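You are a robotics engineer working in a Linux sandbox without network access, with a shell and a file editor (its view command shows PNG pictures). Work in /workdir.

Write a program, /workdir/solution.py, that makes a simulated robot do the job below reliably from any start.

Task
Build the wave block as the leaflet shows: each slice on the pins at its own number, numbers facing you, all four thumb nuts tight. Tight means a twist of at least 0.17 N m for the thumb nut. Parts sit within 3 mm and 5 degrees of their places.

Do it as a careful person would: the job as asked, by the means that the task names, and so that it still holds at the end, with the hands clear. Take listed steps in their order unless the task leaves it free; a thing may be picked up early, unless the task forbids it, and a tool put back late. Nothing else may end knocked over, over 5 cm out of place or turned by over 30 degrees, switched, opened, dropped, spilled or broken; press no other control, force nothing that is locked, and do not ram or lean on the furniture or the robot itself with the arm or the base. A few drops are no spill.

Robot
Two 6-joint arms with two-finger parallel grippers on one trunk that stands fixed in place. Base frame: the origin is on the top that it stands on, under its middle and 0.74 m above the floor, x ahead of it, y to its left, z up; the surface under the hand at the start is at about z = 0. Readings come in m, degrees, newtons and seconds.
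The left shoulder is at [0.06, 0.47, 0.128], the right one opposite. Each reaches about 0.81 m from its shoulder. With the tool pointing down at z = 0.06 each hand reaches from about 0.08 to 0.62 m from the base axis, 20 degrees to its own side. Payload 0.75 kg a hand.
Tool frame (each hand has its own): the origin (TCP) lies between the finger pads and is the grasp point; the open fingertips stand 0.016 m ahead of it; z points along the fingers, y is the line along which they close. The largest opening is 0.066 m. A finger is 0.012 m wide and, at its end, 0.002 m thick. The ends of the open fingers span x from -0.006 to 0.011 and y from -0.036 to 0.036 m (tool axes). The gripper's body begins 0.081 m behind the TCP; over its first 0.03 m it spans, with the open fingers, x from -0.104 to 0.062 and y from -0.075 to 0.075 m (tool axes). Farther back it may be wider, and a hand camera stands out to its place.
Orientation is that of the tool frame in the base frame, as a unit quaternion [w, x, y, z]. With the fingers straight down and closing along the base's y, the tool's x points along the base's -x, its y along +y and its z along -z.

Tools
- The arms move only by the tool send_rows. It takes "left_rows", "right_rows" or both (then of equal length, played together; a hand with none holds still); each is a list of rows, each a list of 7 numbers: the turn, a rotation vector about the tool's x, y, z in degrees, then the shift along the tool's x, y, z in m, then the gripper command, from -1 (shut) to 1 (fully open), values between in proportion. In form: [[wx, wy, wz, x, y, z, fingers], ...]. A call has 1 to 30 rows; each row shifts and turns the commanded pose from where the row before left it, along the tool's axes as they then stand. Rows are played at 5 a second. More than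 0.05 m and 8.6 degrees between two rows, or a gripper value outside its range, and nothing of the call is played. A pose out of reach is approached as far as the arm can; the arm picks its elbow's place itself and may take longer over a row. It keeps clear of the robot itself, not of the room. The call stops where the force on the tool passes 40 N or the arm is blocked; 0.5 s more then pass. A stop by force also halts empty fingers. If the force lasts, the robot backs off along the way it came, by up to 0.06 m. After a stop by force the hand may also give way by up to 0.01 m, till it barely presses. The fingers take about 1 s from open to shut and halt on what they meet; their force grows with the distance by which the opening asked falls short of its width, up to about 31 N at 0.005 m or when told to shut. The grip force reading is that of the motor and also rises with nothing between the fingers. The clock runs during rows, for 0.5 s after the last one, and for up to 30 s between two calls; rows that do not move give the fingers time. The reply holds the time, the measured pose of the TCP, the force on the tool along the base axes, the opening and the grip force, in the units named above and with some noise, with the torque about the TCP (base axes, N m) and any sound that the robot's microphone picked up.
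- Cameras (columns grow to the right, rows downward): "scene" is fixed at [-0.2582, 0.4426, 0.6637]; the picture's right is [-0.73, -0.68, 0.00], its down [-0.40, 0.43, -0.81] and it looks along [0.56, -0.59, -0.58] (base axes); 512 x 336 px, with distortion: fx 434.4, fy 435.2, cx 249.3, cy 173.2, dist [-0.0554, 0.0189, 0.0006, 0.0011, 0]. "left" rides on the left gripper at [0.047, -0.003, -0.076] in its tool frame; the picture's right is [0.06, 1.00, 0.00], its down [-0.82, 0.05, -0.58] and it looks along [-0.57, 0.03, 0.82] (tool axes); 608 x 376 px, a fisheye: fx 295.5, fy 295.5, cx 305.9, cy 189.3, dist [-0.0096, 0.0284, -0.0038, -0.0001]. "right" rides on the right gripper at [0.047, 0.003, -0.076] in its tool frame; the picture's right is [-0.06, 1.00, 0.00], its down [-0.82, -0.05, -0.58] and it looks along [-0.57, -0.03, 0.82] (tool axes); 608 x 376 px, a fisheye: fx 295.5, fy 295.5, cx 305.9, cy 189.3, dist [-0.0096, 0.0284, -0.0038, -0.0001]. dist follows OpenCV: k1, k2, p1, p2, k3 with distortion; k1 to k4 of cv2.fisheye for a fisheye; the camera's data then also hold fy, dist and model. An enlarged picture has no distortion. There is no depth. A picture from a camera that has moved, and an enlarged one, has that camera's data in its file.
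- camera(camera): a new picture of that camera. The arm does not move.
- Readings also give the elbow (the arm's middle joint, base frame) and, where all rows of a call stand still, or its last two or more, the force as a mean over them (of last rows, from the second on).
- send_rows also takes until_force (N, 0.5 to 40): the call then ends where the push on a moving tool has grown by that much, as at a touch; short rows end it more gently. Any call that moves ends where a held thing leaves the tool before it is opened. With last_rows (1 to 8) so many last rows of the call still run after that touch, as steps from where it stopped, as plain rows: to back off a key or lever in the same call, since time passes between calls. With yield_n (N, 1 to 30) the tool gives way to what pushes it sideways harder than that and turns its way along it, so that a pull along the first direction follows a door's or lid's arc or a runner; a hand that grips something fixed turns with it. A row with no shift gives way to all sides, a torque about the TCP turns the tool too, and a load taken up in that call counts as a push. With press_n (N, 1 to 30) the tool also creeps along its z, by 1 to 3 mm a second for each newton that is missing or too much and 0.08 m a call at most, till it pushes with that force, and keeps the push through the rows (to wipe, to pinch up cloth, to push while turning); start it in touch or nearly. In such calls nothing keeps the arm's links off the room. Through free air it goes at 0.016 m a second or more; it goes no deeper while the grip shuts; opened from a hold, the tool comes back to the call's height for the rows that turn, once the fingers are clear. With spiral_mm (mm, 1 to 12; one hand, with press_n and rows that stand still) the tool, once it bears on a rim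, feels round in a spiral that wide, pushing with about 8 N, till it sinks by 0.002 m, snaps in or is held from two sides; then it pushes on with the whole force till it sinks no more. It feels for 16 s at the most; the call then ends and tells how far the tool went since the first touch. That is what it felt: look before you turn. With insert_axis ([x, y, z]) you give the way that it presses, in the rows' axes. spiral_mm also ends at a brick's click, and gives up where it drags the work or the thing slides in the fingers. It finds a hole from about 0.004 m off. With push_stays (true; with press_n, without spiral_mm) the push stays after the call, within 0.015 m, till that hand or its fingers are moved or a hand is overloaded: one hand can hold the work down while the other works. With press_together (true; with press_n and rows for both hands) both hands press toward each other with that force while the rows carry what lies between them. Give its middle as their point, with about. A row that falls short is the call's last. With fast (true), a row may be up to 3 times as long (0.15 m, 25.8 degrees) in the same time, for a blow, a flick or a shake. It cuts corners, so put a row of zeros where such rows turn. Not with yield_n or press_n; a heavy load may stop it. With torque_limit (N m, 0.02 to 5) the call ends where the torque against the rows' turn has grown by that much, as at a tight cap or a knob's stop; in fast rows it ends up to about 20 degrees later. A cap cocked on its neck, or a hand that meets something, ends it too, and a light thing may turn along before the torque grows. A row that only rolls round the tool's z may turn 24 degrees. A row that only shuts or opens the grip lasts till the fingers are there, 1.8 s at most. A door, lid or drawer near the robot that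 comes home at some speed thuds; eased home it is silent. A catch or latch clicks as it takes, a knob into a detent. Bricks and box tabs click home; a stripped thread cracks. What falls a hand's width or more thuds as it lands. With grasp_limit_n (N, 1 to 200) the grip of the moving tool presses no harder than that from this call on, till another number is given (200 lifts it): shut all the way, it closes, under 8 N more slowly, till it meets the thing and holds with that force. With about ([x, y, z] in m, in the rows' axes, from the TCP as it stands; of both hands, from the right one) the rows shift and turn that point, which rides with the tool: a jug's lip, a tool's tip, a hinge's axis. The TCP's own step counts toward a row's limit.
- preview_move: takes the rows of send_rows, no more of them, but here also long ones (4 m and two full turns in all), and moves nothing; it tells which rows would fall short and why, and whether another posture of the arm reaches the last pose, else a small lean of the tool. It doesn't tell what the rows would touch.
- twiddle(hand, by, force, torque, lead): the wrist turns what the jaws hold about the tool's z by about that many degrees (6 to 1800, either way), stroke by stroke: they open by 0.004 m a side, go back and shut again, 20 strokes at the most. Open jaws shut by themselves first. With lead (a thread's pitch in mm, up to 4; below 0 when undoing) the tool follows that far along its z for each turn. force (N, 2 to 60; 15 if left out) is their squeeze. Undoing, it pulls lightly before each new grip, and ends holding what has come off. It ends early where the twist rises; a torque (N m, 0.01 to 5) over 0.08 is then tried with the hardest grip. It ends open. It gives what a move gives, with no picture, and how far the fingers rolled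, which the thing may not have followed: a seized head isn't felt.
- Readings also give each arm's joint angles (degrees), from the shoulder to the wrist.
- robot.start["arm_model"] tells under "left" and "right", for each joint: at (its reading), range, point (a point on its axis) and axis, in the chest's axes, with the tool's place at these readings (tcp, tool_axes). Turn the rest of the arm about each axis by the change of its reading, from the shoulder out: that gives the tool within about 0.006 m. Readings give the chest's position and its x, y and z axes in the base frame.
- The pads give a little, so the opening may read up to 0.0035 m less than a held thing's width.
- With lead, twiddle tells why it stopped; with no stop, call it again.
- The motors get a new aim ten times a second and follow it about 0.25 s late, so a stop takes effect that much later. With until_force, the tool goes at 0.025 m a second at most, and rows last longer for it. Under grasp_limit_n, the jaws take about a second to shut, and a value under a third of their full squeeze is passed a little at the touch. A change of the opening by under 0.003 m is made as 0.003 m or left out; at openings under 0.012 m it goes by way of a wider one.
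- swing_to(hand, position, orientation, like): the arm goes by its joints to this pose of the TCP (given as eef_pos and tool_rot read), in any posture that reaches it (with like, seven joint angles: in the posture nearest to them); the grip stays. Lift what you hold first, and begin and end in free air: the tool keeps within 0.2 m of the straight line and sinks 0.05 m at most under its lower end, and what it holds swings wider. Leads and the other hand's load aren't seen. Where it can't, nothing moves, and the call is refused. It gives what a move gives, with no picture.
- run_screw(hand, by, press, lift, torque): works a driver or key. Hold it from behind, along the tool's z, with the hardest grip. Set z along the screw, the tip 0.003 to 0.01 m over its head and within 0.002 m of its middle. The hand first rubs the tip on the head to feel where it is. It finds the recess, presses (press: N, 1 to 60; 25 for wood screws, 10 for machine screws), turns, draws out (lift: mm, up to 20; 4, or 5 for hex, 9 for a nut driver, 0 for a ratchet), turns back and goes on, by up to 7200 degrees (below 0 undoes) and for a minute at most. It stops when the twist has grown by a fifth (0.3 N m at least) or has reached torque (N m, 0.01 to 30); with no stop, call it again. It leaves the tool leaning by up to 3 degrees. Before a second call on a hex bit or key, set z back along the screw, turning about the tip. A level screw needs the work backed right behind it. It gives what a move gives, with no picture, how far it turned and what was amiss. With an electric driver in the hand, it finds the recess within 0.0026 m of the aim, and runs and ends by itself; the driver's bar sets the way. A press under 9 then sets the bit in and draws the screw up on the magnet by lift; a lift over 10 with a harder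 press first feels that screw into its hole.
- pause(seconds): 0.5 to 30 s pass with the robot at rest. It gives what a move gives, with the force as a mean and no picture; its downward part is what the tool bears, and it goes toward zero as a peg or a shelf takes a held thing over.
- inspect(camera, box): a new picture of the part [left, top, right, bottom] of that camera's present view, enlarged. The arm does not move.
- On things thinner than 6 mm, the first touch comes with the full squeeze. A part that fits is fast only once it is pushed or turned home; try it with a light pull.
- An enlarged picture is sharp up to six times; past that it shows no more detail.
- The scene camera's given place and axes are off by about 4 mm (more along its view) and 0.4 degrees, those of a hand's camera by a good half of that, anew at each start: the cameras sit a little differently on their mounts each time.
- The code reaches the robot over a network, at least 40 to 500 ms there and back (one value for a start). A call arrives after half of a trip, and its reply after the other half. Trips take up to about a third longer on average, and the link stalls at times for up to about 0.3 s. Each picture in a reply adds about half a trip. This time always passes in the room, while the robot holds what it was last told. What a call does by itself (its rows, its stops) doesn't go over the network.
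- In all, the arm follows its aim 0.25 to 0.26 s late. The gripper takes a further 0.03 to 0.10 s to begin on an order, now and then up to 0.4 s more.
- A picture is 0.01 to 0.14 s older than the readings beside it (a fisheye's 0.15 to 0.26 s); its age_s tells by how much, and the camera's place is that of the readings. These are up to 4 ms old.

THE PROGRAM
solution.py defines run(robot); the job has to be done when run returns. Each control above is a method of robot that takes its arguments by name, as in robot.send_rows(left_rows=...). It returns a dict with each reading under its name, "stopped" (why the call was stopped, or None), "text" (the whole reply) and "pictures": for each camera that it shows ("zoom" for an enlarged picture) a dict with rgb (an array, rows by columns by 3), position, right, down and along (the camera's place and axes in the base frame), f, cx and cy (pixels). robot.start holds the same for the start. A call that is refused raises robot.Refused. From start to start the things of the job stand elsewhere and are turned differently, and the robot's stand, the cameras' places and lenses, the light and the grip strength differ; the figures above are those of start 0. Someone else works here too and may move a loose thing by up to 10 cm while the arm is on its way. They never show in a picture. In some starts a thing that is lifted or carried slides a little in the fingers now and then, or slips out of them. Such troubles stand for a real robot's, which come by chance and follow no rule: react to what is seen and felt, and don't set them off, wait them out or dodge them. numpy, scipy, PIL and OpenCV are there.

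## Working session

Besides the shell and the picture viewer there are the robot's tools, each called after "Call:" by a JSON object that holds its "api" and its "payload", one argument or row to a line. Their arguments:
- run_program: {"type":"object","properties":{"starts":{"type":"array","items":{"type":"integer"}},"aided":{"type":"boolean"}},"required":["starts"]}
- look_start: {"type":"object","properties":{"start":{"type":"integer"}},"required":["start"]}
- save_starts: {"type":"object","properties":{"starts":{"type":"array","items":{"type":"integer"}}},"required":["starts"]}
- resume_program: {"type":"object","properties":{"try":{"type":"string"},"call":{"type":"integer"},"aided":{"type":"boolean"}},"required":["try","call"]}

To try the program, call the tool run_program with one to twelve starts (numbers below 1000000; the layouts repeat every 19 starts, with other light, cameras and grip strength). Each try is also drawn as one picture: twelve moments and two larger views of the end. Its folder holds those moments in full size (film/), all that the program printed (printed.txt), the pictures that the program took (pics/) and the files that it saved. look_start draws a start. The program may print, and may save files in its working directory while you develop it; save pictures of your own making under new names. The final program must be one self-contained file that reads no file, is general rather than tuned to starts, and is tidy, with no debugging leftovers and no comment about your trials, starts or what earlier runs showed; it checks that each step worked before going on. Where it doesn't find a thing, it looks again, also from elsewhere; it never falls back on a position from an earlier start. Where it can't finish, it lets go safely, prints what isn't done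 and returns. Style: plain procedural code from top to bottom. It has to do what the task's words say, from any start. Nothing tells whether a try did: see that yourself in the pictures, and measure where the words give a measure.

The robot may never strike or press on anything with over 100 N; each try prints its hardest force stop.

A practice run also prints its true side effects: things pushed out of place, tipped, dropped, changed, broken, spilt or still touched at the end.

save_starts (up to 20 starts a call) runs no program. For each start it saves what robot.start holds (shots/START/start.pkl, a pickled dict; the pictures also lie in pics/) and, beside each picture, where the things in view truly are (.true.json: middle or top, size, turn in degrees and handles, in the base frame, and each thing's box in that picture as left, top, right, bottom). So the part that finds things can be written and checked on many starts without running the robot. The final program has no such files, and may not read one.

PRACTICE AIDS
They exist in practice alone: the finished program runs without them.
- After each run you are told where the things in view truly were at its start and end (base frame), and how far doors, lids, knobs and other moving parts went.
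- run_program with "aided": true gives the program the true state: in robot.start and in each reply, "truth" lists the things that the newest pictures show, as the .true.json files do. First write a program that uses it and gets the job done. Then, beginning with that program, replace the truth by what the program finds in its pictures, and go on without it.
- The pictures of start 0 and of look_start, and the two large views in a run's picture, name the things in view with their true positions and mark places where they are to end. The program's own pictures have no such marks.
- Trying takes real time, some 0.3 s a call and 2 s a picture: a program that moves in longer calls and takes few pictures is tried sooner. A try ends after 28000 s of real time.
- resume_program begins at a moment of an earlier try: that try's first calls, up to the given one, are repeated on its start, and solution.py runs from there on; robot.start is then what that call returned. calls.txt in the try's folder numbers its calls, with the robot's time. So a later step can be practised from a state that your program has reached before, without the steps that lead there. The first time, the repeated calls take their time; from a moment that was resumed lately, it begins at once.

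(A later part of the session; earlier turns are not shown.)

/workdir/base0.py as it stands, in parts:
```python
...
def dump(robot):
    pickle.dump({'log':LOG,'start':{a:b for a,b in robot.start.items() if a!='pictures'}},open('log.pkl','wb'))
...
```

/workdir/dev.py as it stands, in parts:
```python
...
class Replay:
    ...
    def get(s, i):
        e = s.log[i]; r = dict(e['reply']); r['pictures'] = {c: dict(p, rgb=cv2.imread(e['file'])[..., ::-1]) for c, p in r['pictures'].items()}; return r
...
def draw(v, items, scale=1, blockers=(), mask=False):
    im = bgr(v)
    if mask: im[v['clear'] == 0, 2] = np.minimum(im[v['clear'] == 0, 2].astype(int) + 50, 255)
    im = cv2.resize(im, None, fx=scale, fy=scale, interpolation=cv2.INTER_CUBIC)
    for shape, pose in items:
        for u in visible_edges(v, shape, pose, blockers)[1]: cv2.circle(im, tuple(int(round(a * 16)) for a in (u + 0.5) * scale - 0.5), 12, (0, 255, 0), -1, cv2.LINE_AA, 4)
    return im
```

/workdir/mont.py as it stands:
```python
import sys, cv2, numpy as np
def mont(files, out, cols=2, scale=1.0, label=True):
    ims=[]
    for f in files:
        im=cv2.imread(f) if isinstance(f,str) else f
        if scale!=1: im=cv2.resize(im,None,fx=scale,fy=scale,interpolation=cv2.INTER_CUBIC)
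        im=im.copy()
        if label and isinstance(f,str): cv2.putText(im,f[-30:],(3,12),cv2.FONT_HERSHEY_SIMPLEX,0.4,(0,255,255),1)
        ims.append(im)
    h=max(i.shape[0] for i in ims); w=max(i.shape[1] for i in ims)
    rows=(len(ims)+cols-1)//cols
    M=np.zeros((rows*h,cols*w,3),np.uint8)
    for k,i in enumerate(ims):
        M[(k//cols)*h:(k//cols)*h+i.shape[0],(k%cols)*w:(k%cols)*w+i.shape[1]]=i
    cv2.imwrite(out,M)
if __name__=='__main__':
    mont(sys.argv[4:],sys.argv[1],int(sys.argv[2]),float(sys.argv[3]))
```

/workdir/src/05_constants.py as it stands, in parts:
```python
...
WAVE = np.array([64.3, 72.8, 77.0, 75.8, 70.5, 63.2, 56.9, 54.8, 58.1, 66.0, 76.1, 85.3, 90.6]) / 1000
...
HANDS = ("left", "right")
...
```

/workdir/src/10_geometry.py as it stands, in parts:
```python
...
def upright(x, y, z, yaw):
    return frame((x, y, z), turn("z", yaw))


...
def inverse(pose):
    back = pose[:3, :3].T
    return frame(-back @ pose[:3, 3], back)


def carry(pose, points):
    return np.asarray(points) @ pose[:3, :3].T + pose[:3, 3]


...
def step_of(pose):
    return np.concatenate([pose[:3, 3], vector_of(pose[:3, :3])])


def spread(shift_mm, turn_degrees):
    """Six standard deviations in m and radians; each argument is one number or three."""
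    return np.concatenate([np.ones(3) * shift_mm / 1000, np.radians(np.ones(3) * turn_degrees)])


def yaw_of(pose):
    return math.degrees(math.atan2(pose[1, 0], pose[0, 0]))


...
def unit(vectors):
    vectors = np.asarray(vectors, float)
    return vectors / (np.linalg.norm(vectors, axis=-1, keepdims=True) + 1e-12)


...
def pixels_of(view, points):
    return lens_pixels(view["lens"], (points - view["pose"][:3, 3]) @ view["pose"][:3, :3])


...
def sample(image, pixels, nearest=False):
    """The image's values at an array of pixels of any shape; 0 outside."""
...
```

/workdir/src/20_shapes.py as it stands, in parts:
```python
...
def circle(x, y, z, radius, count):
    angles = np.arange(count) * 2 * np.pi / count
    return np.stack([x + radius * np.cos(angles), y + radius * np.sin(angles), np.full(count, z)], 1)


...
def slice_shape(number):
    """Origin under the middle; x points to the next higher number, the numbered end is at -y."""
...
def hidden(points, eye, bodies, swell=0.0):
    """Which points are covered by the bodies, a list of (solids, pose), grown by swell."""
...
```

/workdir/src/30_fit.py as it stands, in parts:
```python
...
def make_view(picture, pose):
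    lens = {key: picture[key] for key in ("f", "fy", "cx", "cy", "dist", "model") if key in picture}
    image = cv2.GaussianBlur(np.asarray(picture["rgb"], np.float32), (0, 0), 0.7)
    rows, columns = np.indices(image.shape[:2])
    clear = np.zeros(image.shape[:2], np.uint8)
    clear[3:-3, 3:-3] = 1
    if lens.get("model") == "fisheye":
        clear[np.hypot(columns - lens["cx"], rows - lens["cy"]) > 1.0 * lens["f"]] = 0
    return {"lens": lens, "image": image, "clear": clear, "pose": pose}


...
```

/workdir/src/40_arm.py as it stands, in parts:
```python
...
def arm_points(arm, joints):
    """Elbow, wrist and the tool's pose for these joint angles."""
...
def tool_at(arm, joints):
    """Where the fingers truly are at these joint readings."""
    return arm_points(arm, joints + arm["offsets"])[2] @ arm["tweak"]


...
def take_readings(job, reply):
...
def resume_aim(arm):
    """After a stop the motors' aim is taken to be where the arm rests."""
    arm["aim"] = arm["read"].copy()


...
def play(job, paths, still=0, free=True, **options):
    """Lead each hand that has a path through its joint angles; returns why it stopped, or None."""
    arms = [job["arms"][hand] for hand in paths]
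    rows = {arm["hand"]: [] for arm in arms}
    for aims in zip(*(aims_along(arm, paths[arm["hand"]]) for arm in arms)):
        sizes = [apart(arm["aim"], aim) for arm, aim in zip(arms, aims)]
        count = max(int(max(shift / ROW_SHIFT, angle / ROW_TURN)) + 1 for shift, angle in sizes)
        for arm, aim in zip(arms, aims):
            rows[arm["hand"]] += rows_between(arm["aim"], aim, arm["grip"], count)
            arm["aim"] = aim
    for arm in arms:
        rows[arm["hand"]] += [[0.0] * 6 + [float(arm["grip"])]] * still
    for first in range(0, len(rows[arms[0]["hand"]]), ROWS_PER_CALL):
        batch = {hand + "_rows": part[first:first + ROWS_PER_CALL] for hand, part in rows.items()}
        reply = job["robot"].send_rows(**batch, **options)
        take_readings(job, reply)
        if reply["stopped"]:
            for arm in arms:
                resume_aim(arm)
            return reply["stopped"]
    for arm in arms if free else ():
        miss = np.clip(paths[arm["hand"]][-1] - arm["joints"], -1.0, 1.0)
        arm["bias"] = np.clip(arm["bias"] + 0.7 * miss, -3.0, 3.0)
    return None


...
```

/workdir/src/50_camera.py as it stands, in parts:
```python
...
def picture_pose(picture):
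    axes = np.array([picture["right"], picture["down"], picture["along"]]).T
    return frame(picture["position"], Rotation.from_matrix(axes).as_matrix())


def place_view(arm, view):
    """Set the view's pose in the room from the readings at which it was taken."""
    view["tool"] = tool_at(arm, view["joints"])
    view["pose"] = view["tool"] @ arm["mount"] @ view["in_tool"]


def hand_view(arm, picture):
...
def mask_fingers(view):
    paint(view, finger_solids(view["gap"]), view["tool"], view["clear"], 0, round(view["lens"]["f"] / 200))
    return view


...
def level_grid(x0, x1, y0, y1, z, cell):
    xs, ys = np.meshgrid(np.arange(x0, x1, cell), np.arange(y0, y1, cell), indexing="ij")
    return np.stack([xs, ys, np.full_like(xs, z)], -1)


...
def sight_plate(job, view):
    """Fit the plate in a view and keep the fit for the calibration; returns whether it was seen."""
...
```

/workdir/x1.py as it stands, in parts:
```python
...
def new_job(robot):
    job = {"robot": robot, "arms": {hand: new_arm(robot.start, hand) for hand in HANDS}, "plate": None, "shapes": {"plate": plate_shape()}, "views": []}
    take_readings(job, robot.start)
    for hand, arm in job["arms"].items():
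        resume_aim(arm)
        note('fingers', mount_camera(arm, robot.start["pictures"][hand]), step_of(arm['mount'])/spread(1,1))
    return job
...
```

```bash
cd /workdir; python3 - <<'E'
import re
p='src/05_constants.py'; s=open(p).read()
s=re.sub(r'JOINT_FRICTION = .*','JOINT_FRICTION = np.array([0.12, 0.9, 0.36, 0.13, 0.14, 0.15])',s)
s=re.sub(r'JOINT_SAG = .*','JOINT_SAG = np.array([0.0, 1.1, 0.4, 0.0, 0.0, 0.0])',s); open(p,'w').write(s)
p='src/40_arm.py'; s=open(p).read()
s=s.replace('''    """After a stop the motors' aim is taken to be where the arm rests."""
    arm["aim"] = arm["read"].copy()''','''    """Take the motors' aim to be the one that holds the arm where it rests."""
    arm["aim"] = arm_points(arm, arm["joints"] + arm["bias"])[2]''').replace('0.7 * miss','0.5 * miss'); open(p,'w').write(s)
E
cat > t4.py <<'E'
exec(open('dev.py').read()); exec(open('x1.py').read()); note=lambda *a:None
def load(d):
    R=Replay(d); job=new_job(R); V=[]
    for i,e in enumerate(R.log):
        if e['call']=='camera':
            h=e['args']['camera']; V.append(mask_fingers(hand_view(job['arms'][h],R.get(i)['pictures'][h])))
        elif 'reply' in e and 't' in e['reply']: take_readings(job,e['reply'])
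    return job,V
if __name__=='__main__':
  for d in sorted(glob.glob('runs/006*')):
    job,V=load(d); t=time.time(); ok=''
    for v in V:
        place_view(job['arms'][v['hand']],v); ok+='x' if sight_plate(job,v) else '.'
    for v in V: place_view(job['arms'][v['hand']],v)
    print(d,ok,round(time.time()-t,1),job['plate'][:2,3]*1000,round(yaw_of(job['plate']),1))
    for a in job['arms'].values():
        E=np.array([s['scale']@step_of(inverse(tool_at(a,s['joints'])@s['plate'])@job['plate']) for s in a['sightings']])
        print('   ',a['offsets'],step_of(a['tweak'])/spread(1,1),np.linalg.norm(E,axis=1).round(1))
    job.pop('robot'); job['views']=V; pickle.dump(job,open(d+'/cal.pkl','wb'))
E
python3 t4.py
```

```text
runs/006_start0 xxxxxx....x..xxxxxxxxx..x. 6.4 [ 223.12 -146.54] -90.3
    [ 0.85 -0.31  0.04 -3.67 -0.46  4.27] [ 0.74  0.67 -1.7   0.02 -0.16  0.02] [1.8 1.6 2.4 1.3 1.4 3.1 1.8 1.4 1.1]
    [-0.32 -0.01  0.17  0.23  0.78 -0.29] [-0.12 -0.07 -1.02  0.06 -0.21 -0.  ] [2.4 2.8 3.4 4.  2.7 2.2 2.7 0.9]
runs/006_start1 xxxxxx....x..xxxxxxxxx.... 6.5 [ 275.72 -143.51] -90.0
    [ 0.03  0.06  0.   -0.1  -0.09 -1.88] [ 0.   -0.44 -1.87 -0.01 -0.11 -0.01] [1.8 1.7 3.2 3.6 1.7 1.6 1.4 2.3]
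    [ 0.   -0.22  0.76  0.88 -1.37 -0.95] [-1.3   1.78 -2.15 -0.06 -0.07 -0.01] [3.  2.3 2.3 2.8 0.9 1.  1.7 2.1]
runs/006_start13 xxxxxx....x..xxxxxxxxx.... 6.1 [ 272.68 -145.5 ] -90.3
    [-0.6   0.17 -0.15  0.69 -0.38 -0.53] [ 0.46 -0.39 -2.72  0.05 -0.08 -0.  ] [2.1 1.9 2.2 4.6 1.5 1.6 1.4 3.2]
    [-0.41 -0.28  0.01  0.53  1.89  0.57] [-2.04 -0.   -0.45 -0.01 -0.13  0.  ] [1.7 1.7 2.3 2.  1.4 1.  2.9 1.8]
runs/006_start17 xxxxxx....x..xxxxxxxxx.... 6.1 [ 271.17 -144.25] -90.1
    [-1.31  0.43 -0.31  3.41  1.17  0.82] [-1.43 -0.3  -1.82  0.05  0.04  0.01] [1.  2.8 1.2 0.9 1.7 1.8 2.3 2.8]
    [ 0.32 -0.25  0.3  -0.85  1.06 -2.11] [-1.53  1.13 -0.88 -0.16 -0.06 -0.01] [2.7 1.5 3.4 3.  0.9 1.1 3.5 1.9]
runs/006_start18 xxxxxx....x..xxxxxxxxx..x. 6.8 [ 273.05 -145.76] -89.8
    [ 1.42  0.11 -0.29 -3.88  1.05  0.31] [ 0.59 -0.06 -2.1   0.06 -0.18  0.  ] [1.7 2.4 3.5 3.3 2.4 2.9 1.6 2.5 1.6]
    [ 0.79 -0.11  0.18 -1.19  0.04  5.28] [-0.79 -1.27 -1.43 -0.02 -0.04  0.03] [2.3 2.  3.  2.8 1.5 1.6 2.8 2. ]
runs/006_start3 xxxxxx....x..xxxxxxxxx.... 7.3 [ 268.24 -145.89] -90.6
    [-1.3   0.7  -0.21  1.94 -0.32  0.68] [-1.02 -1.33 -3.    0.02  0.13  0.  ] [2.6 1.1 3.1 2.2 1.5 2.  2.4 3.4]
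    [ 0.04 -0.05  0.38 -1.5   2.28 -0.31] [-0.94  2.03 -0.62  0.04  0.1  -0.  ] [1.3 1.5 2.2 1.7 1.5 0.8 3.2 2. ]
runs/006_start5 xxxxxx....x..xxxxxxxxx..x. 5.8 [ 275.   -146.59] -90.7
    [-0.29  0.43 -0.45 -1.56 -1.73 -2.08] [ 0.54  0.66 -2.12 -0.03 -0.28 -0.01] [2.1 2.7 2.7 3.5 1.7 2.1 1.6 1.8 2.4]
    [-0.52  0.15 -0.32  0.19  1.41 -2.62] [ 0.06  0.68 -1.04 -0.08  0.06 -0.02] [2.2 2.3 3.7 3.2 1.2 1.  3.2 2.5]
runs/006_start8 xxxxxx....x..xxxxxxxxx..x. 6.6 [ 268.46 -145.25] -90.5
    [ 0.28 -0.54  0.18 -2.6   0.73  1.48] [ 0.06 -0.01 -1.    0.07 -0.22  0.01] [2.2 3.1 2.2 1.3 2.6 1.6 1.2 2.5 3. ]
    [-1.05 -0.46  0.54  1.9   2.36 -3.07] [-0.18  1.5  -1.09  0.02 -0.16 -0.02] [1.6 2.5 2.1 1.3 1.7 0.8 2.5 2.3]
```

```bash
cd /workdir; cat > t5.py <<'E'
exec(open('dev.py').read())
job=pickle.load(open('runs/006_start13/cal.pkl','rb'))
mont([draw(v,[],mask=True) for v in job['views']],'v/a.png',5,0.66)
E
python3 t5.py
```

```text
(no output)
```

View /workdir/v/a.png

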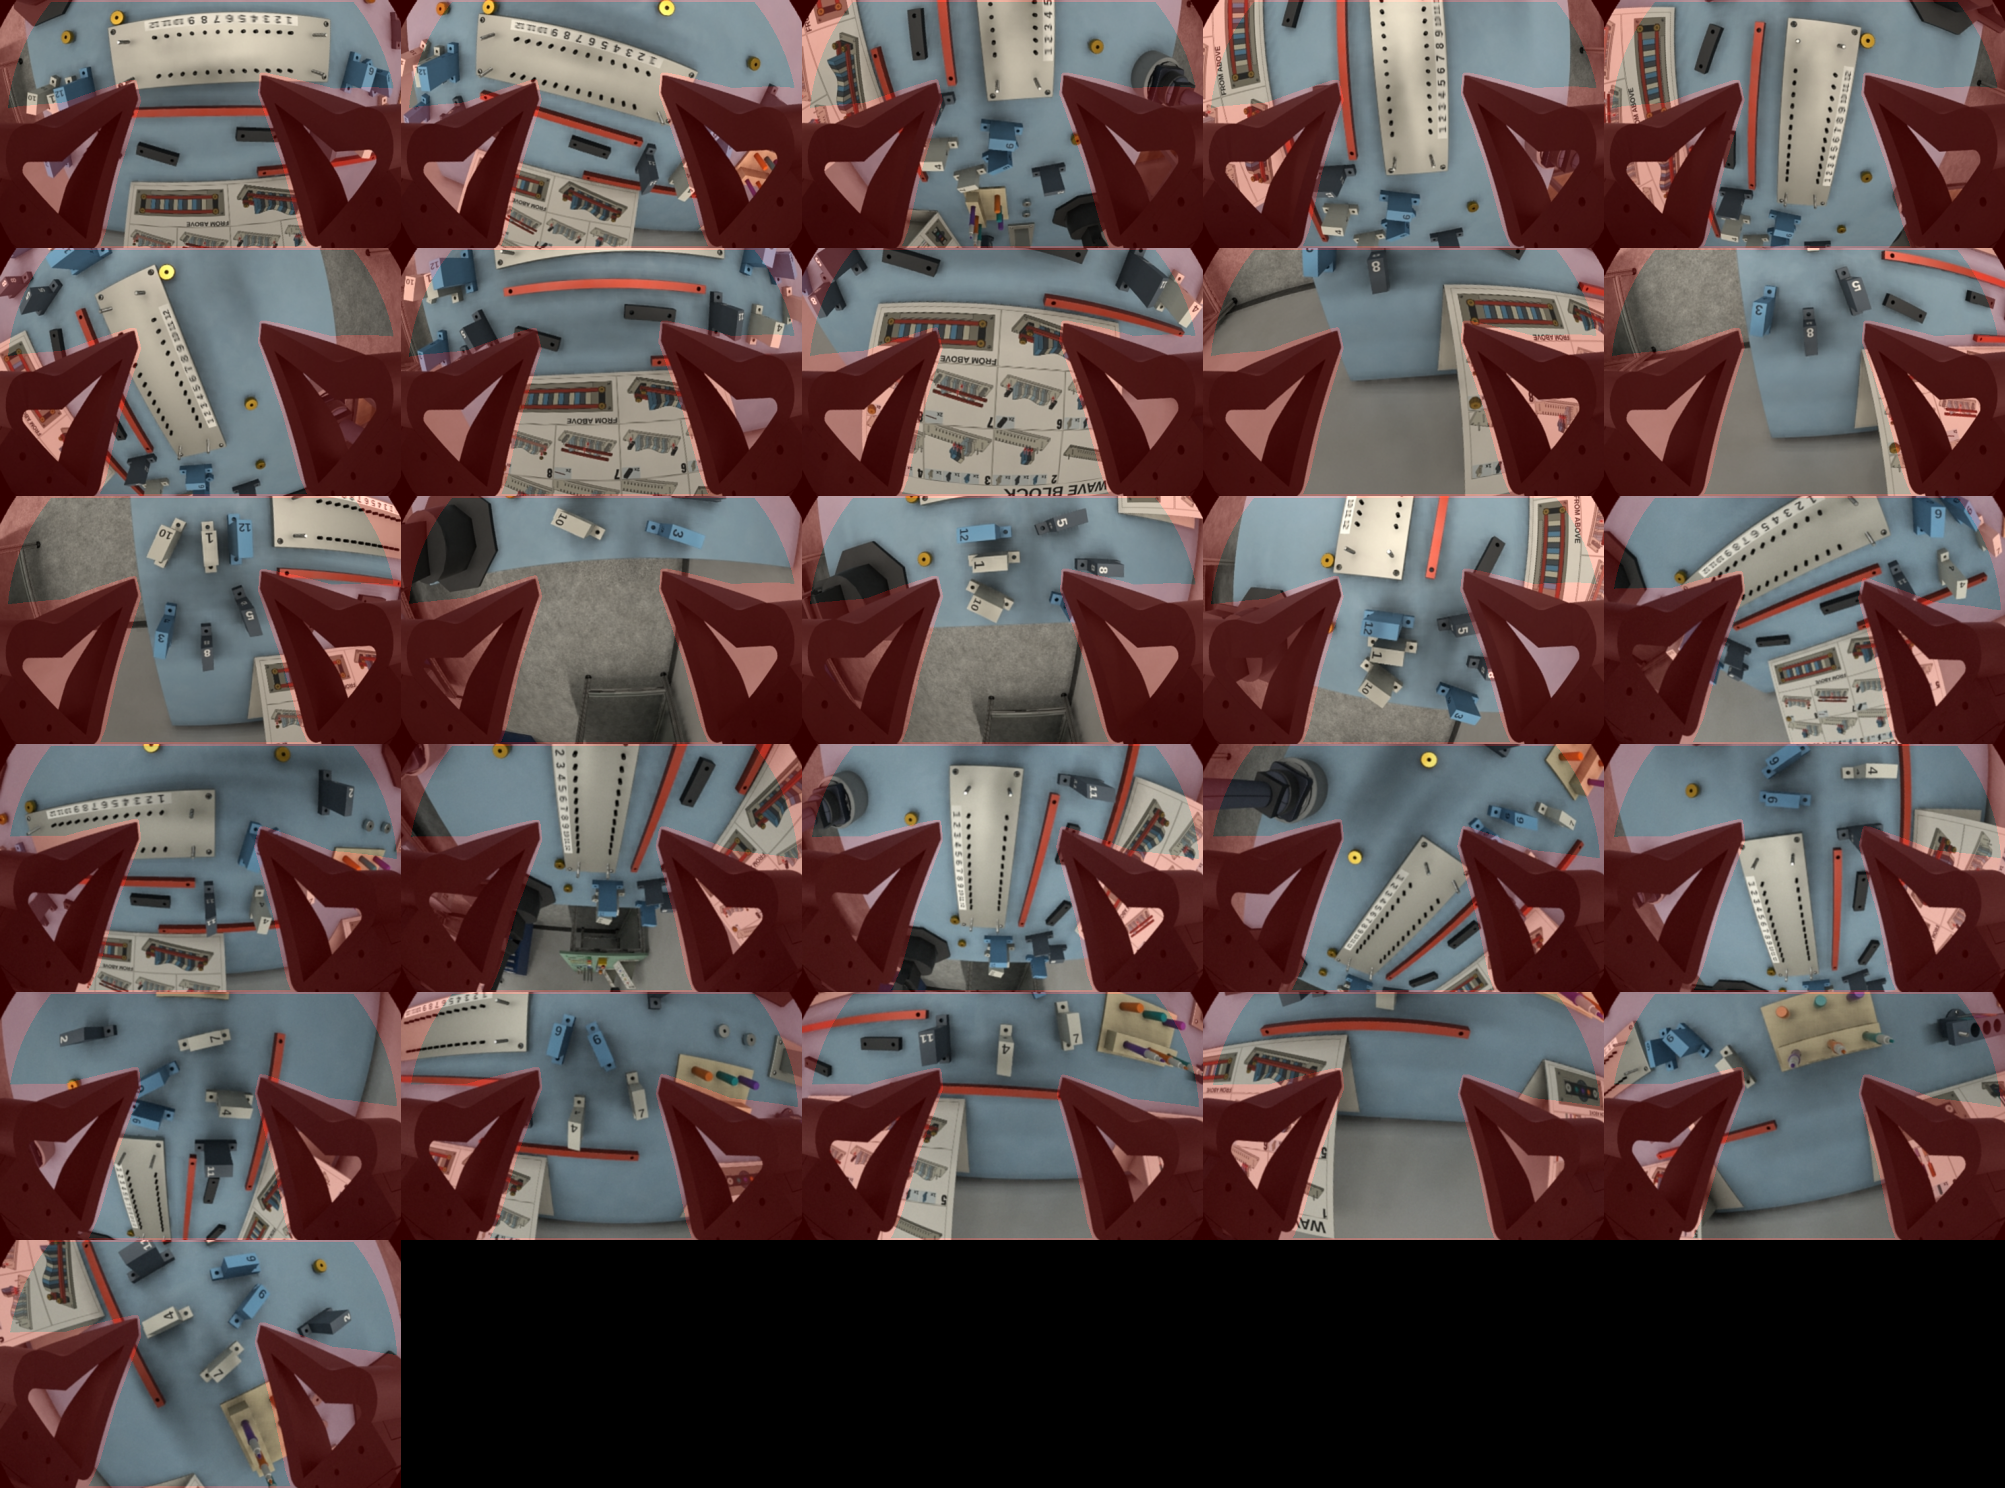

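```bash
cd /workdir; sed -i 's/> 1.0 \* lens\["f"\]/> 1.08 * lens["f"]/' src/30_fit.py; cat > t6.py <<'E'
exec(open('dev.py').read())
def truth(s):
    T=json.load(open(glob.glob(f'shots/{s}/pics/*scene*.true.json')[0])); return T
print(str(truth(13))[:700])
def tones(v):
    L=np.log(v['image']+4); return np.dstack([L[...,0]-L[...,2],L[...,1]-(L[...,0]+L[...,2])/2,L[...,1]])
ims=[]
for s in (0,1,3,5,8,13,17,18):
    job=pickle.load(open(f'runs/006_start{s}/cal.pkl','rb'))
    for h in HANDS:
        P=[];B=[]
        for v in job['views']:
            if v['hand']!=h: continue
            g=level_grid(0.08,0.5,-0.5,0.3,0,0.002); u=pixels_of(v,g); m=sample(v['clear'],u,True)>0; t=sample(tones(v),u)[m]; P.append(t)
        P=np.vstack(P); H,xe,ye=np.histogram2d(P[:,0],P[:,1],bins=[np.arange(-1.5,1.8,0.01),np.arange(-0.6,0.8,0.01)])
        i,j=np.unravel_index(np.argmax(cv2.GaussianBlur(H,(0,0),2)),H.shape); m=np.hypot(P[:,0]-xe[i],P[:,1]-ye[j])<0.05
        print(s,h,round(xe[i],2),round(ye[j],2),np.percentile(np.exp(P[m,2]),[1,10,50,90,99]))
        if s in(3,13,18):
          H2=np.histogram2d(P[:,0]-xe[i],P[:,2]-np.median(P[m,2]),bins=[np.arange(-1.2,2.1,0.01),np.arange(-2,0.8,0.01)])[0]
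          ims.append(cv2.applyColorMap(np.clip(np.log1p(np.hstack([H,H2]))*35,0,255).astype(np.uint8),cv2.COLORMAP_TURBO))
mont(ims,'v/a.png',3,1.5)
E
python3 t6.py
```

```text
{'time_s': 0.0, 'things': [{'name': 'contour slice', 'centre': [0.323, -0.43, 0.036], 'size': [0.018, 0.078, 0.073], 'yaw': -89.0, 'tilt': 0, 'foot_top_z': [0.0, 0.073], 'box': [270, 223, 291, 244]}, {'name': 'contour slice', 'centre': [0.205, 0.229, 0.039], 'size': [0.018, 0.078, 0.077], 'yaw': -83.0, 'tilt': 0, 'foot_top_z': [0.0, 0.077], 'box': [190, 141, 200, 151]}, {'name': 'contour slice', 'centre': [0.448, -0.508, 0.039], 'size': [0.018, 0.078, 0.078], 'yaw': -105.0, 'tilt': 0, 'foot_top_z': [0.0, 0.078], 'box': [311, 226, 334, 247]}, {'name': 'contour slice', 'centre': [0.435, 0.128, 0.038], 'size': [0.018, 0.078, 0.076], 'yaw': -91.0, 'tilt': 0, 'foot_top_z': [0.0, 0.076], 'box': [2
0 left 0.03 0.04 [ 43.59  88.04 115.05 135.47 145.71]
0 right -0.13 0.05 [ 29.8   65.05  95.71 110.01 120.52]
1 left -0.24 0.07 [ 34.51  77.46 103.25 120.85 131.46]
1 right -0.18 0.05 [ 41.12  87.32 119.32 135.35 146.63]
3 left -0.12 0.01 [ 34.86  77.28 100.25 117.69 127.43]
3 right -0.22 0.01 [ 39.58  81.82 110.34 123.95 131.86]
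5 left -0.08 0.01 [ 43.19  96.07 128.91 147.69 156.25]
5 right -0.24 0.03 [ 45.6   97.61 134.75 155.31 166.68]
8 left -0.31 0.03 [ 46.48 107.54 140.96 162.32 177.77]
8 right -0.27 0.01 [ 49.01 103.62 136.4  150.87 157.79]
13 left -0.23 0.04 [ 41.16  90.94 125.72 147.52 159.62]
13 right -0.18 0.04 [ 42.18 100.79 134.01 153.26 172.42]
17 left -0.18 0.05 [ 41.74  93.43 125.21 146.53 165.36]
17 right -0.2 0.05 [ 36.32  81.02 113.44 128.58 137.97]
18 left -0.22 0.04 [ 40.22  88.95 117.48 137.57 148.85]
18 right -0.18 0.06 [ 38.59  84.63 117.23 133.2  146.46]
```

View /workdir/v/a.png

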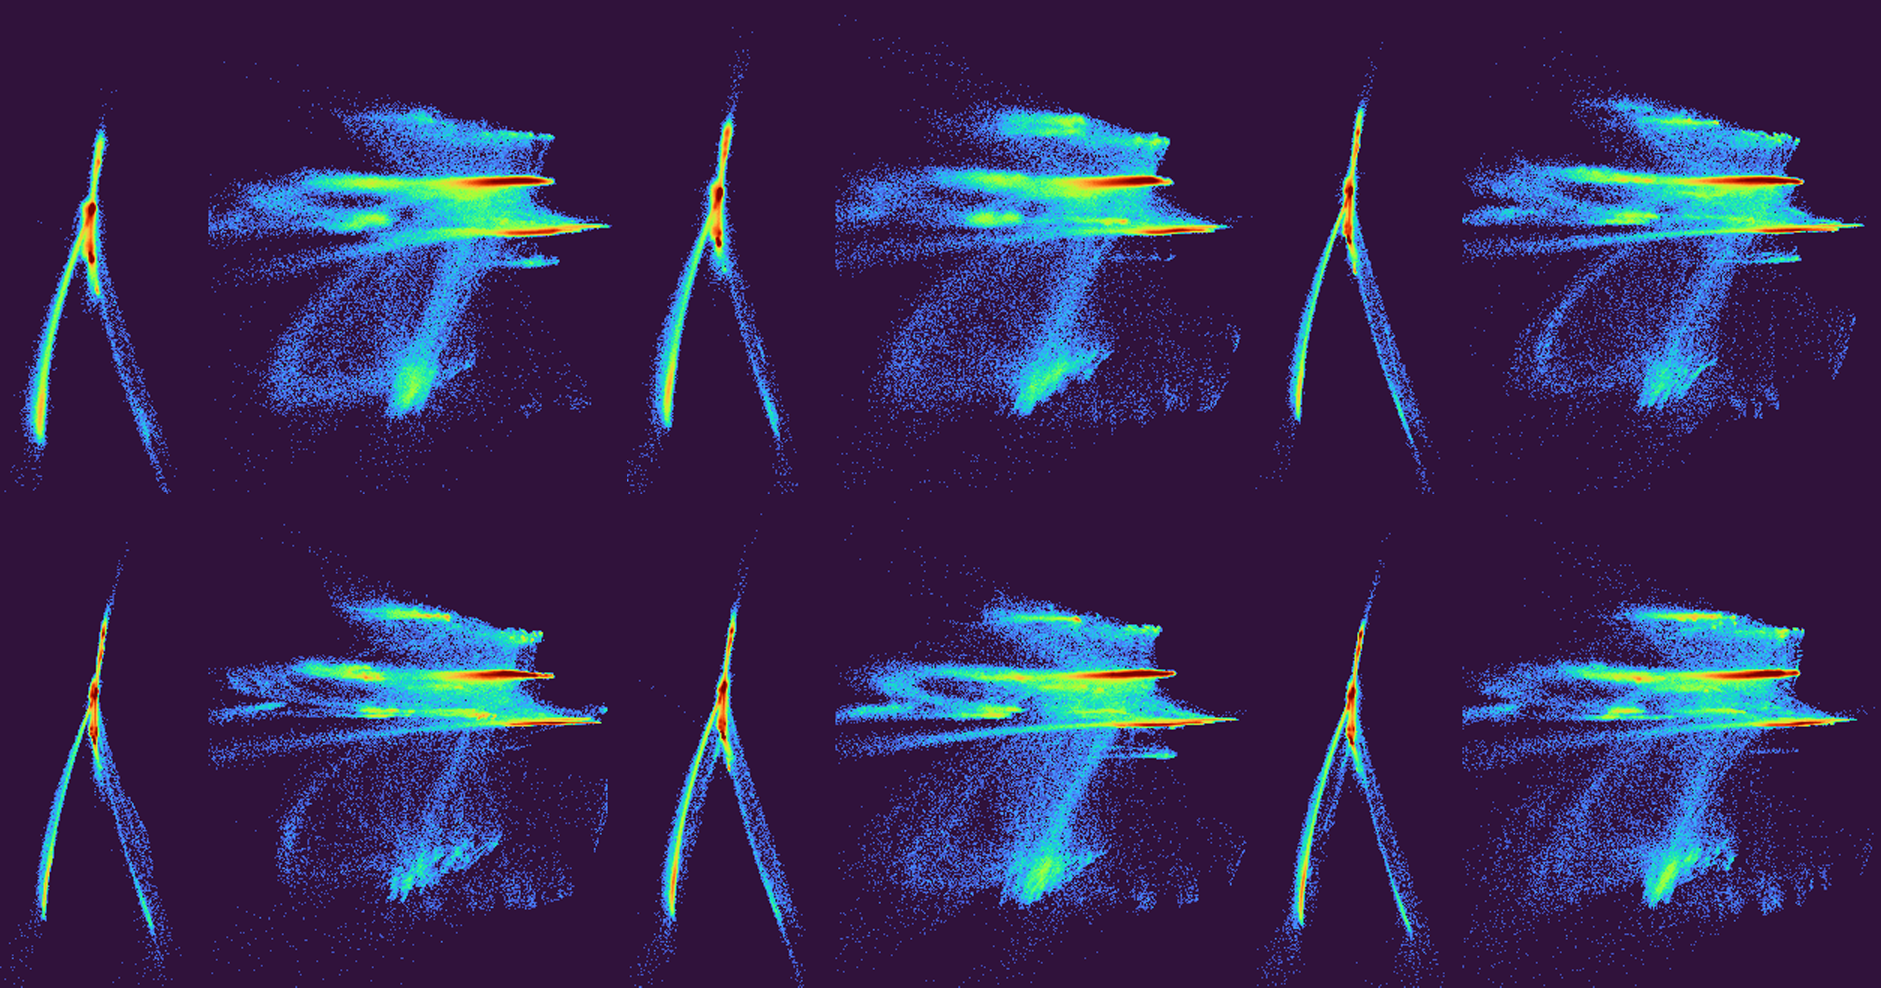

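```bash
cd /workdir; cat > src/60_find.py <<'E'

# ---------------------------------------------------------------- finding the parts

def tones_of(colours):
    """Red against blue, green against both, and brightness, all as logarithms."""
    red, green, blue = np.moveaxis(np.log(colours + 4), -1, 0)
    return np.stack([red - blue, green - (red + blue) / 2, green], -1)


def learn_table_tone(job, hand):
    """The commonest colour that this hand's camera has seen around the plate is the table's."""
    grid = level_grid(0.08, 0.5, -0.5, 0.3, 0, 0.004)
    grid = grid[~np.all(np.abs(carry(inverse(job["plate"]), grid)[..., :2]) < (0.2, 0.08), axis=-1)]
    tones = []
    for view in job["views"]:
        if view["hand"] == hand:
            pixels = pixels_of(view, grid)
            tones.append(tones_of(sample(view["image"], pixels)[sample(view["clear"], pixels, True) > 0]))
    tones = np.vstack(tones)
    tone = np.median(tones, axis=0)
    for width in (0.15, 0.08, 0.05):
        tone = np.median(tones[np.abs(tones[:, 0] - tone[0]) < width], axis=0)
    job["arms"][hand]["table tone"] = tone.astype(np.float32)


def colour_maps(job, view):
    """For each pixel, how surely it shows the bare table, something red and something of brass."""
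    if "colours" not in view:
        warmth, green, light = np.moveaxis(tones_of(view["image"]) - job["arms"][view["hand"]]["table tone"], -1, 0)
        table = np.clip((0.15 - np.abs(cv2.GaussianBlur(warmth, (0, 0), 0.8))) / 0.06, 0, 1)
        table *= np.clip((light + 1.4) / 0.4, 0, 1) * (np.abs(green) < 0.1)
        table = cv2.morphologyEx(table, cv2.MORPH_OPEN, np.ones((3, 3), np.uint8))
        warm = np.clip((warmth - 0.6) / 0.3, 0, 1)
        maps = np.dstack([table, warm * (green < -0.1), warm * (green > 0.05), np.ones_like(table)])
        view["colours"] = np.round(maps * view["clear"][..., None] * 255).astype(np.uint8)
    return view["colours"]


def gather(job, views, grid):
    """For each point: how surely it is free, how red and how brassy it looks, and how often it was seen."""
    free, sums = np.zeros(grid.shape[:-1], np.float32), np.zeros(grid.shape[:-1] + (4,), np.float32)
    for view in views:
        seen = sample(colour_maps(job, view), pixels_of(view, grid)) / np.float32(255)
        free = np.maximum(free, seen[..., 0])
        sums += seen
    shares = sums[..., :3] / np.maximum(sums[..., 3:], 1)
    return 0.7 * free + 0.3 * np.minimum(2 * shares[..., 0], 1), shares[..., 1], shares[..., 2], sums[..., 3]
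E
cat > t7.py <<'E'
exec(open('dev.py').read())
ims=[]
for s in (13,1,18):
    job=pickle.load(open(f'runs/006_start{s}/cal.pkl','rb')); t=time.time()
    for h in HANDS: learn_table_tone(job,h)
    for z in (0.007,0.03,0.05,0.1):
        f,r,b,n=gather(job,job['views'],level_grid(0.02,0.74,-0.62,0.5,z,0.002).astype(np.float32))
        im=np.dstack([f,np.maximum(f,b),np.maximum(f,np.maximum(r,b))]); im[n<0.5]=(0.5,0,0)
        ims.append((im[::-1,::-1]*255).astype(np.uint8))
    print(time.time()-t)
mont(ims,'v/a.png',4,0.9)
E
python3 t7.py
```

```text
1.956956148147583
1.9040558338165283
1.5191130638122559
```

View /workdir/v/a.png

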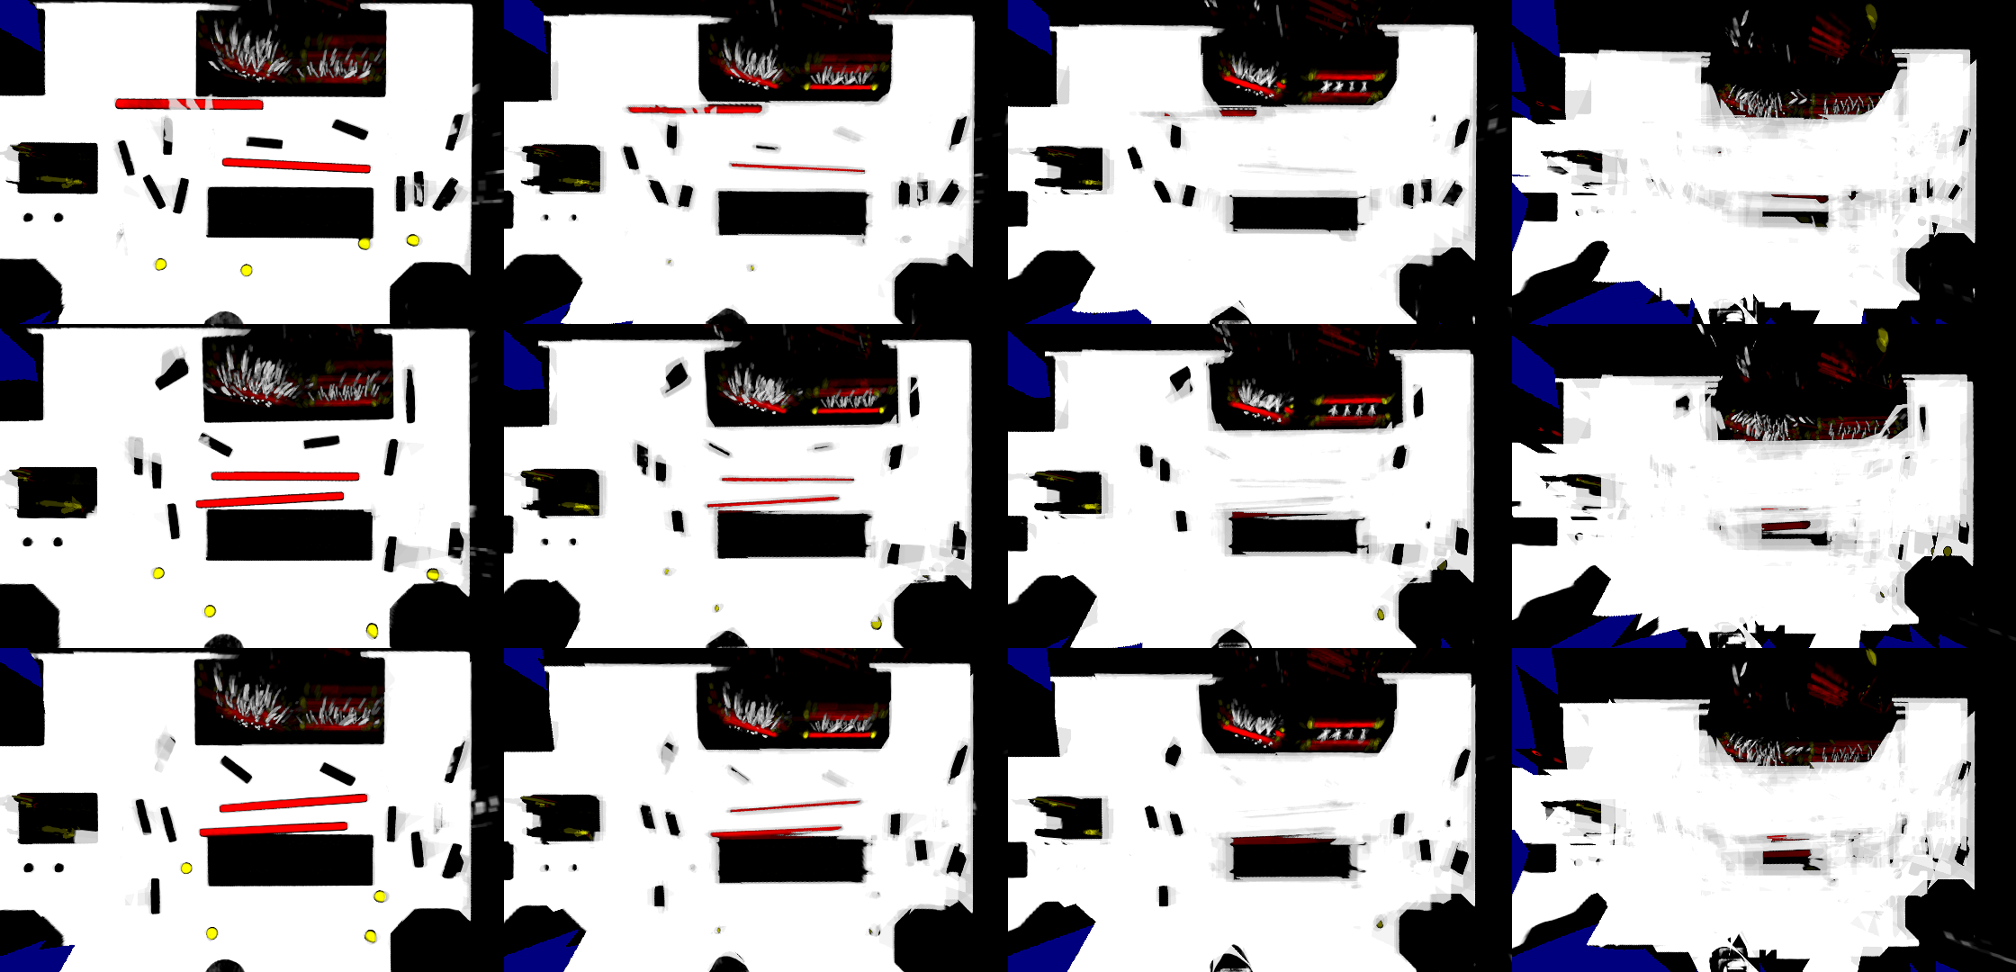

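```bash
cd /workdir; cat >> dev.py <<'E'
def truth_of(s):
    """true slice poses by number, spacers, bars for layout s"""
    out={}
    for f in glob.glob(f'/workdir/shots/{s%19}/pics/*.true.json'):
        for t in json.load(open(f))['things']: out[(t['name'],*t['centre'])]=t
    return list(out.values())
def true_slices(s):
    T=[t for t in json.load(open(glob.glob(f'/workdir/shots/{s%19}/pics/*scene*.true.json')[0]))['things'] if t['name']=='contour slice']
    return {i+1:upright(*t['centre'][:2],0,t['yaw']) for i,t in enumerate(T)} if len(T)==12 else None
E
cat > t8.py <<'E'
exec(open('dev.py').read())
W=np.full((900,1500,3),255,np.uint8); acc={}
for s in (0,1,3,5,8,13,17,18):
    job=pickle.load(open(f'runs/006_start{s}/cal.pkl','rb')); T=true_slices(s)
    if T is None: print('no',s); continue
    for h in HANDS: learn_table_tone(job,h)
    B=[(slice_shape(n)['solids'],T[n]) for n in T]
    for v in job['views']:
        tn=tones_of(v['image'])-job['arms'][v['hand']]['table tone']
        for n in T:
            top=(WAVE[n-1]+WAVE[n])/2+0.0003
            for name,p in [('top',(0,0.008,top)),('side',(0.0093,0,0.02)),('side',(-0.0093,0,0.02)),('side',(0.0093,0,0.045)),('side',(-0.0093,0,0.045)),('side',(0,0.0223,0.035))]:
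                X=carry(T[n],[p]); e=unit(v['pose'][:3,3]-X[0])@T[n][:3,:3]
                nn=np.array([0,0,1]) if name=='top' else unit([p[0],p[1],0])
                if e@nn<0.25 or hidden(X,v['pose'][:3,3],B)[0]: continue
                u=pixels_of(v,X)
                if not sample(v['clear'],u,True)[0]: continue
                t=sample(tn,u)[0]; c={1:(0,160,0),2:(0,0,255),0:(255,0,0)}[n%3]
                cv2.circle(W,(int(900+t[0]*1000),int(300-t[2]*300)),2 if name=='side' else 4,c,-1 if name=='side' else 1)
        g=level_grid(0.05,0.19,-0.25,0.0,0,0.02).reshape(-1,3); u=pixels_of(v,g); m=sample(v['clear'],u,True)>0
        for t in sample(tn,u)[m][::3]: cv2.circle(W,(int(900+t[0]*1000),int(300-t[2]*300)),1,(0,0,0),-1)
for a in np.arange(-0.8,0.6,0.1): cv2.line(W,(int(900+a*1000),0),(int(900+a*1000),900),(220,220,220)); cv2.putText(W,'%.1f'%a,(int(900+a*1000),15),0,0.5,(0,0,0))
for a in np.arange(-1.75,1,0.25): cv2.line(W,(0,int(300-a*300)),(1500,int(300-a*300)),(220,220,220)); cv2.putText(W,'%.2f'%a,(0,int(300-a*300)),0,0.5,(0,0,0))
cv2.imwrite('v/a.png',W)
E
python3 t8.py
```

```text
(no output)
```

View /workdir/v/a.png

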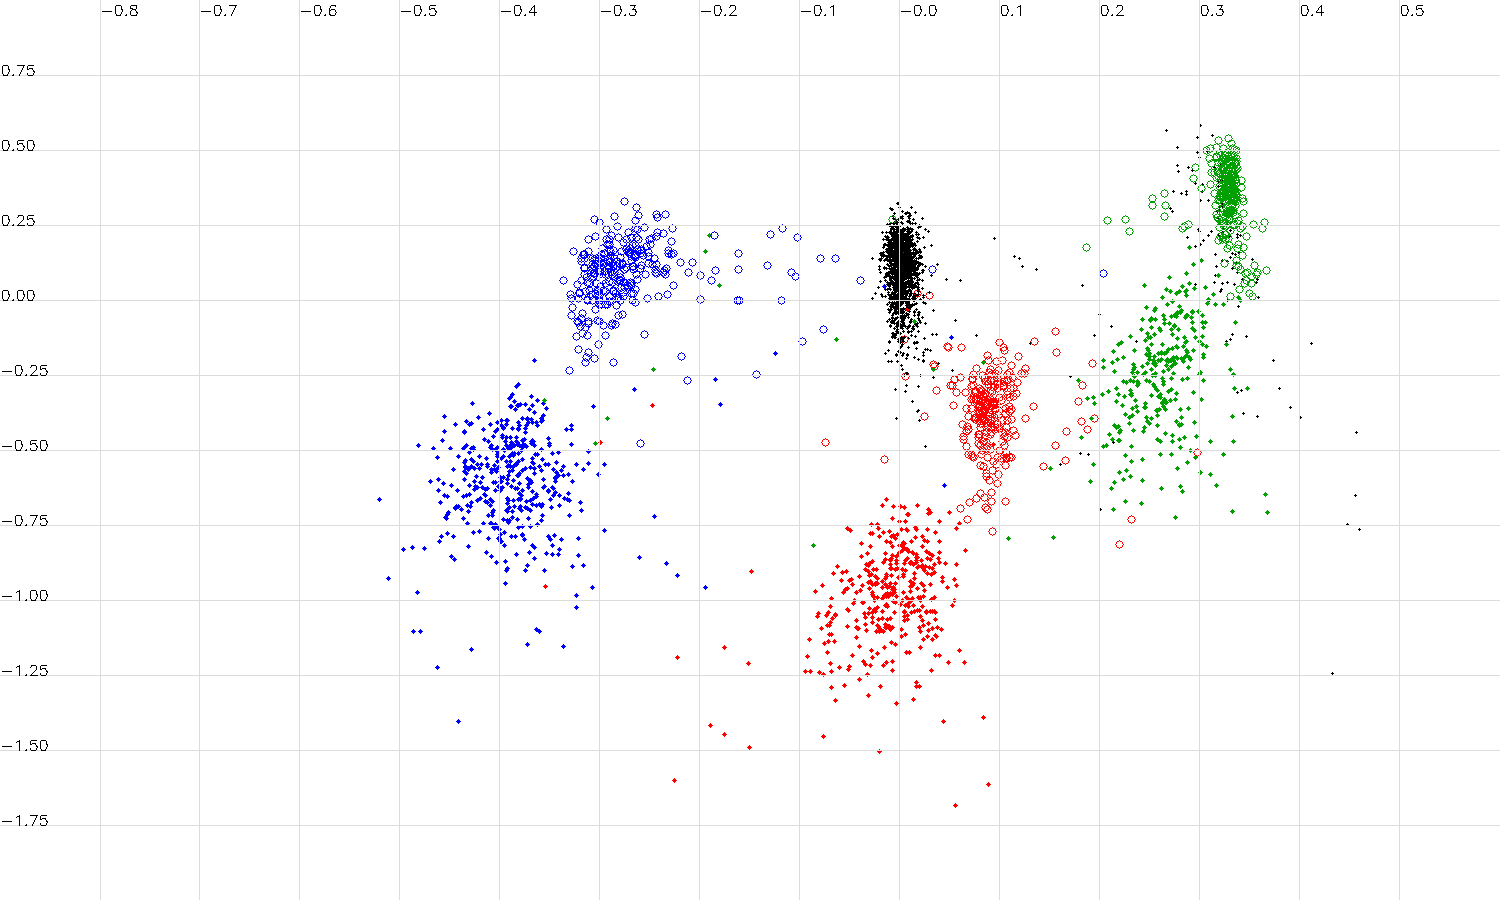

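```bash
cd /workdir; cat > t9.py <<'E'
exec(open('dev.py').read()); import dev0
G=pickle.load(open('geo2.pkl','rb')); acc={}
for p,pose,n,sup in G:
    if sup<0.5: continue
    v=make_view(p,picture_pose(p)); g=level_grid(-0.0089,0.009,-0.0219,0.022,0,0.0002); g[...,2]=WAVE[n-1]+(WAVE[n]-WAVE[n-1])*(g[...,0]/0.018+0.5)
    im=sample(v['image'],pixels_of(v,carry(pose,g))).mean(2).T[::-1]; im=im/np.median(im); acc.setdefault(n,[]).append(im)
M={n:np.median(a,0) for n,a in acc.items()}; pickle.dump(M,open('digits.pkl','wb')); print({n:len(a) for n,a in acc.items()})
mont([cv2.cvtColor((M[n]*100).clip(0,255).astype(np.uint8),cv2.COLOR_GRAY2BGR) for n in range(1,13)],'v/a.png',12,1.6)
E
python3 t9.py
```

```text
{1: 7, 3: 6, 5: 6, 8: 8, 10: 10, 12: 9, 2: 8, 4: 5, 6: 8, 7: 5, 9: 10, 11: 3}
```

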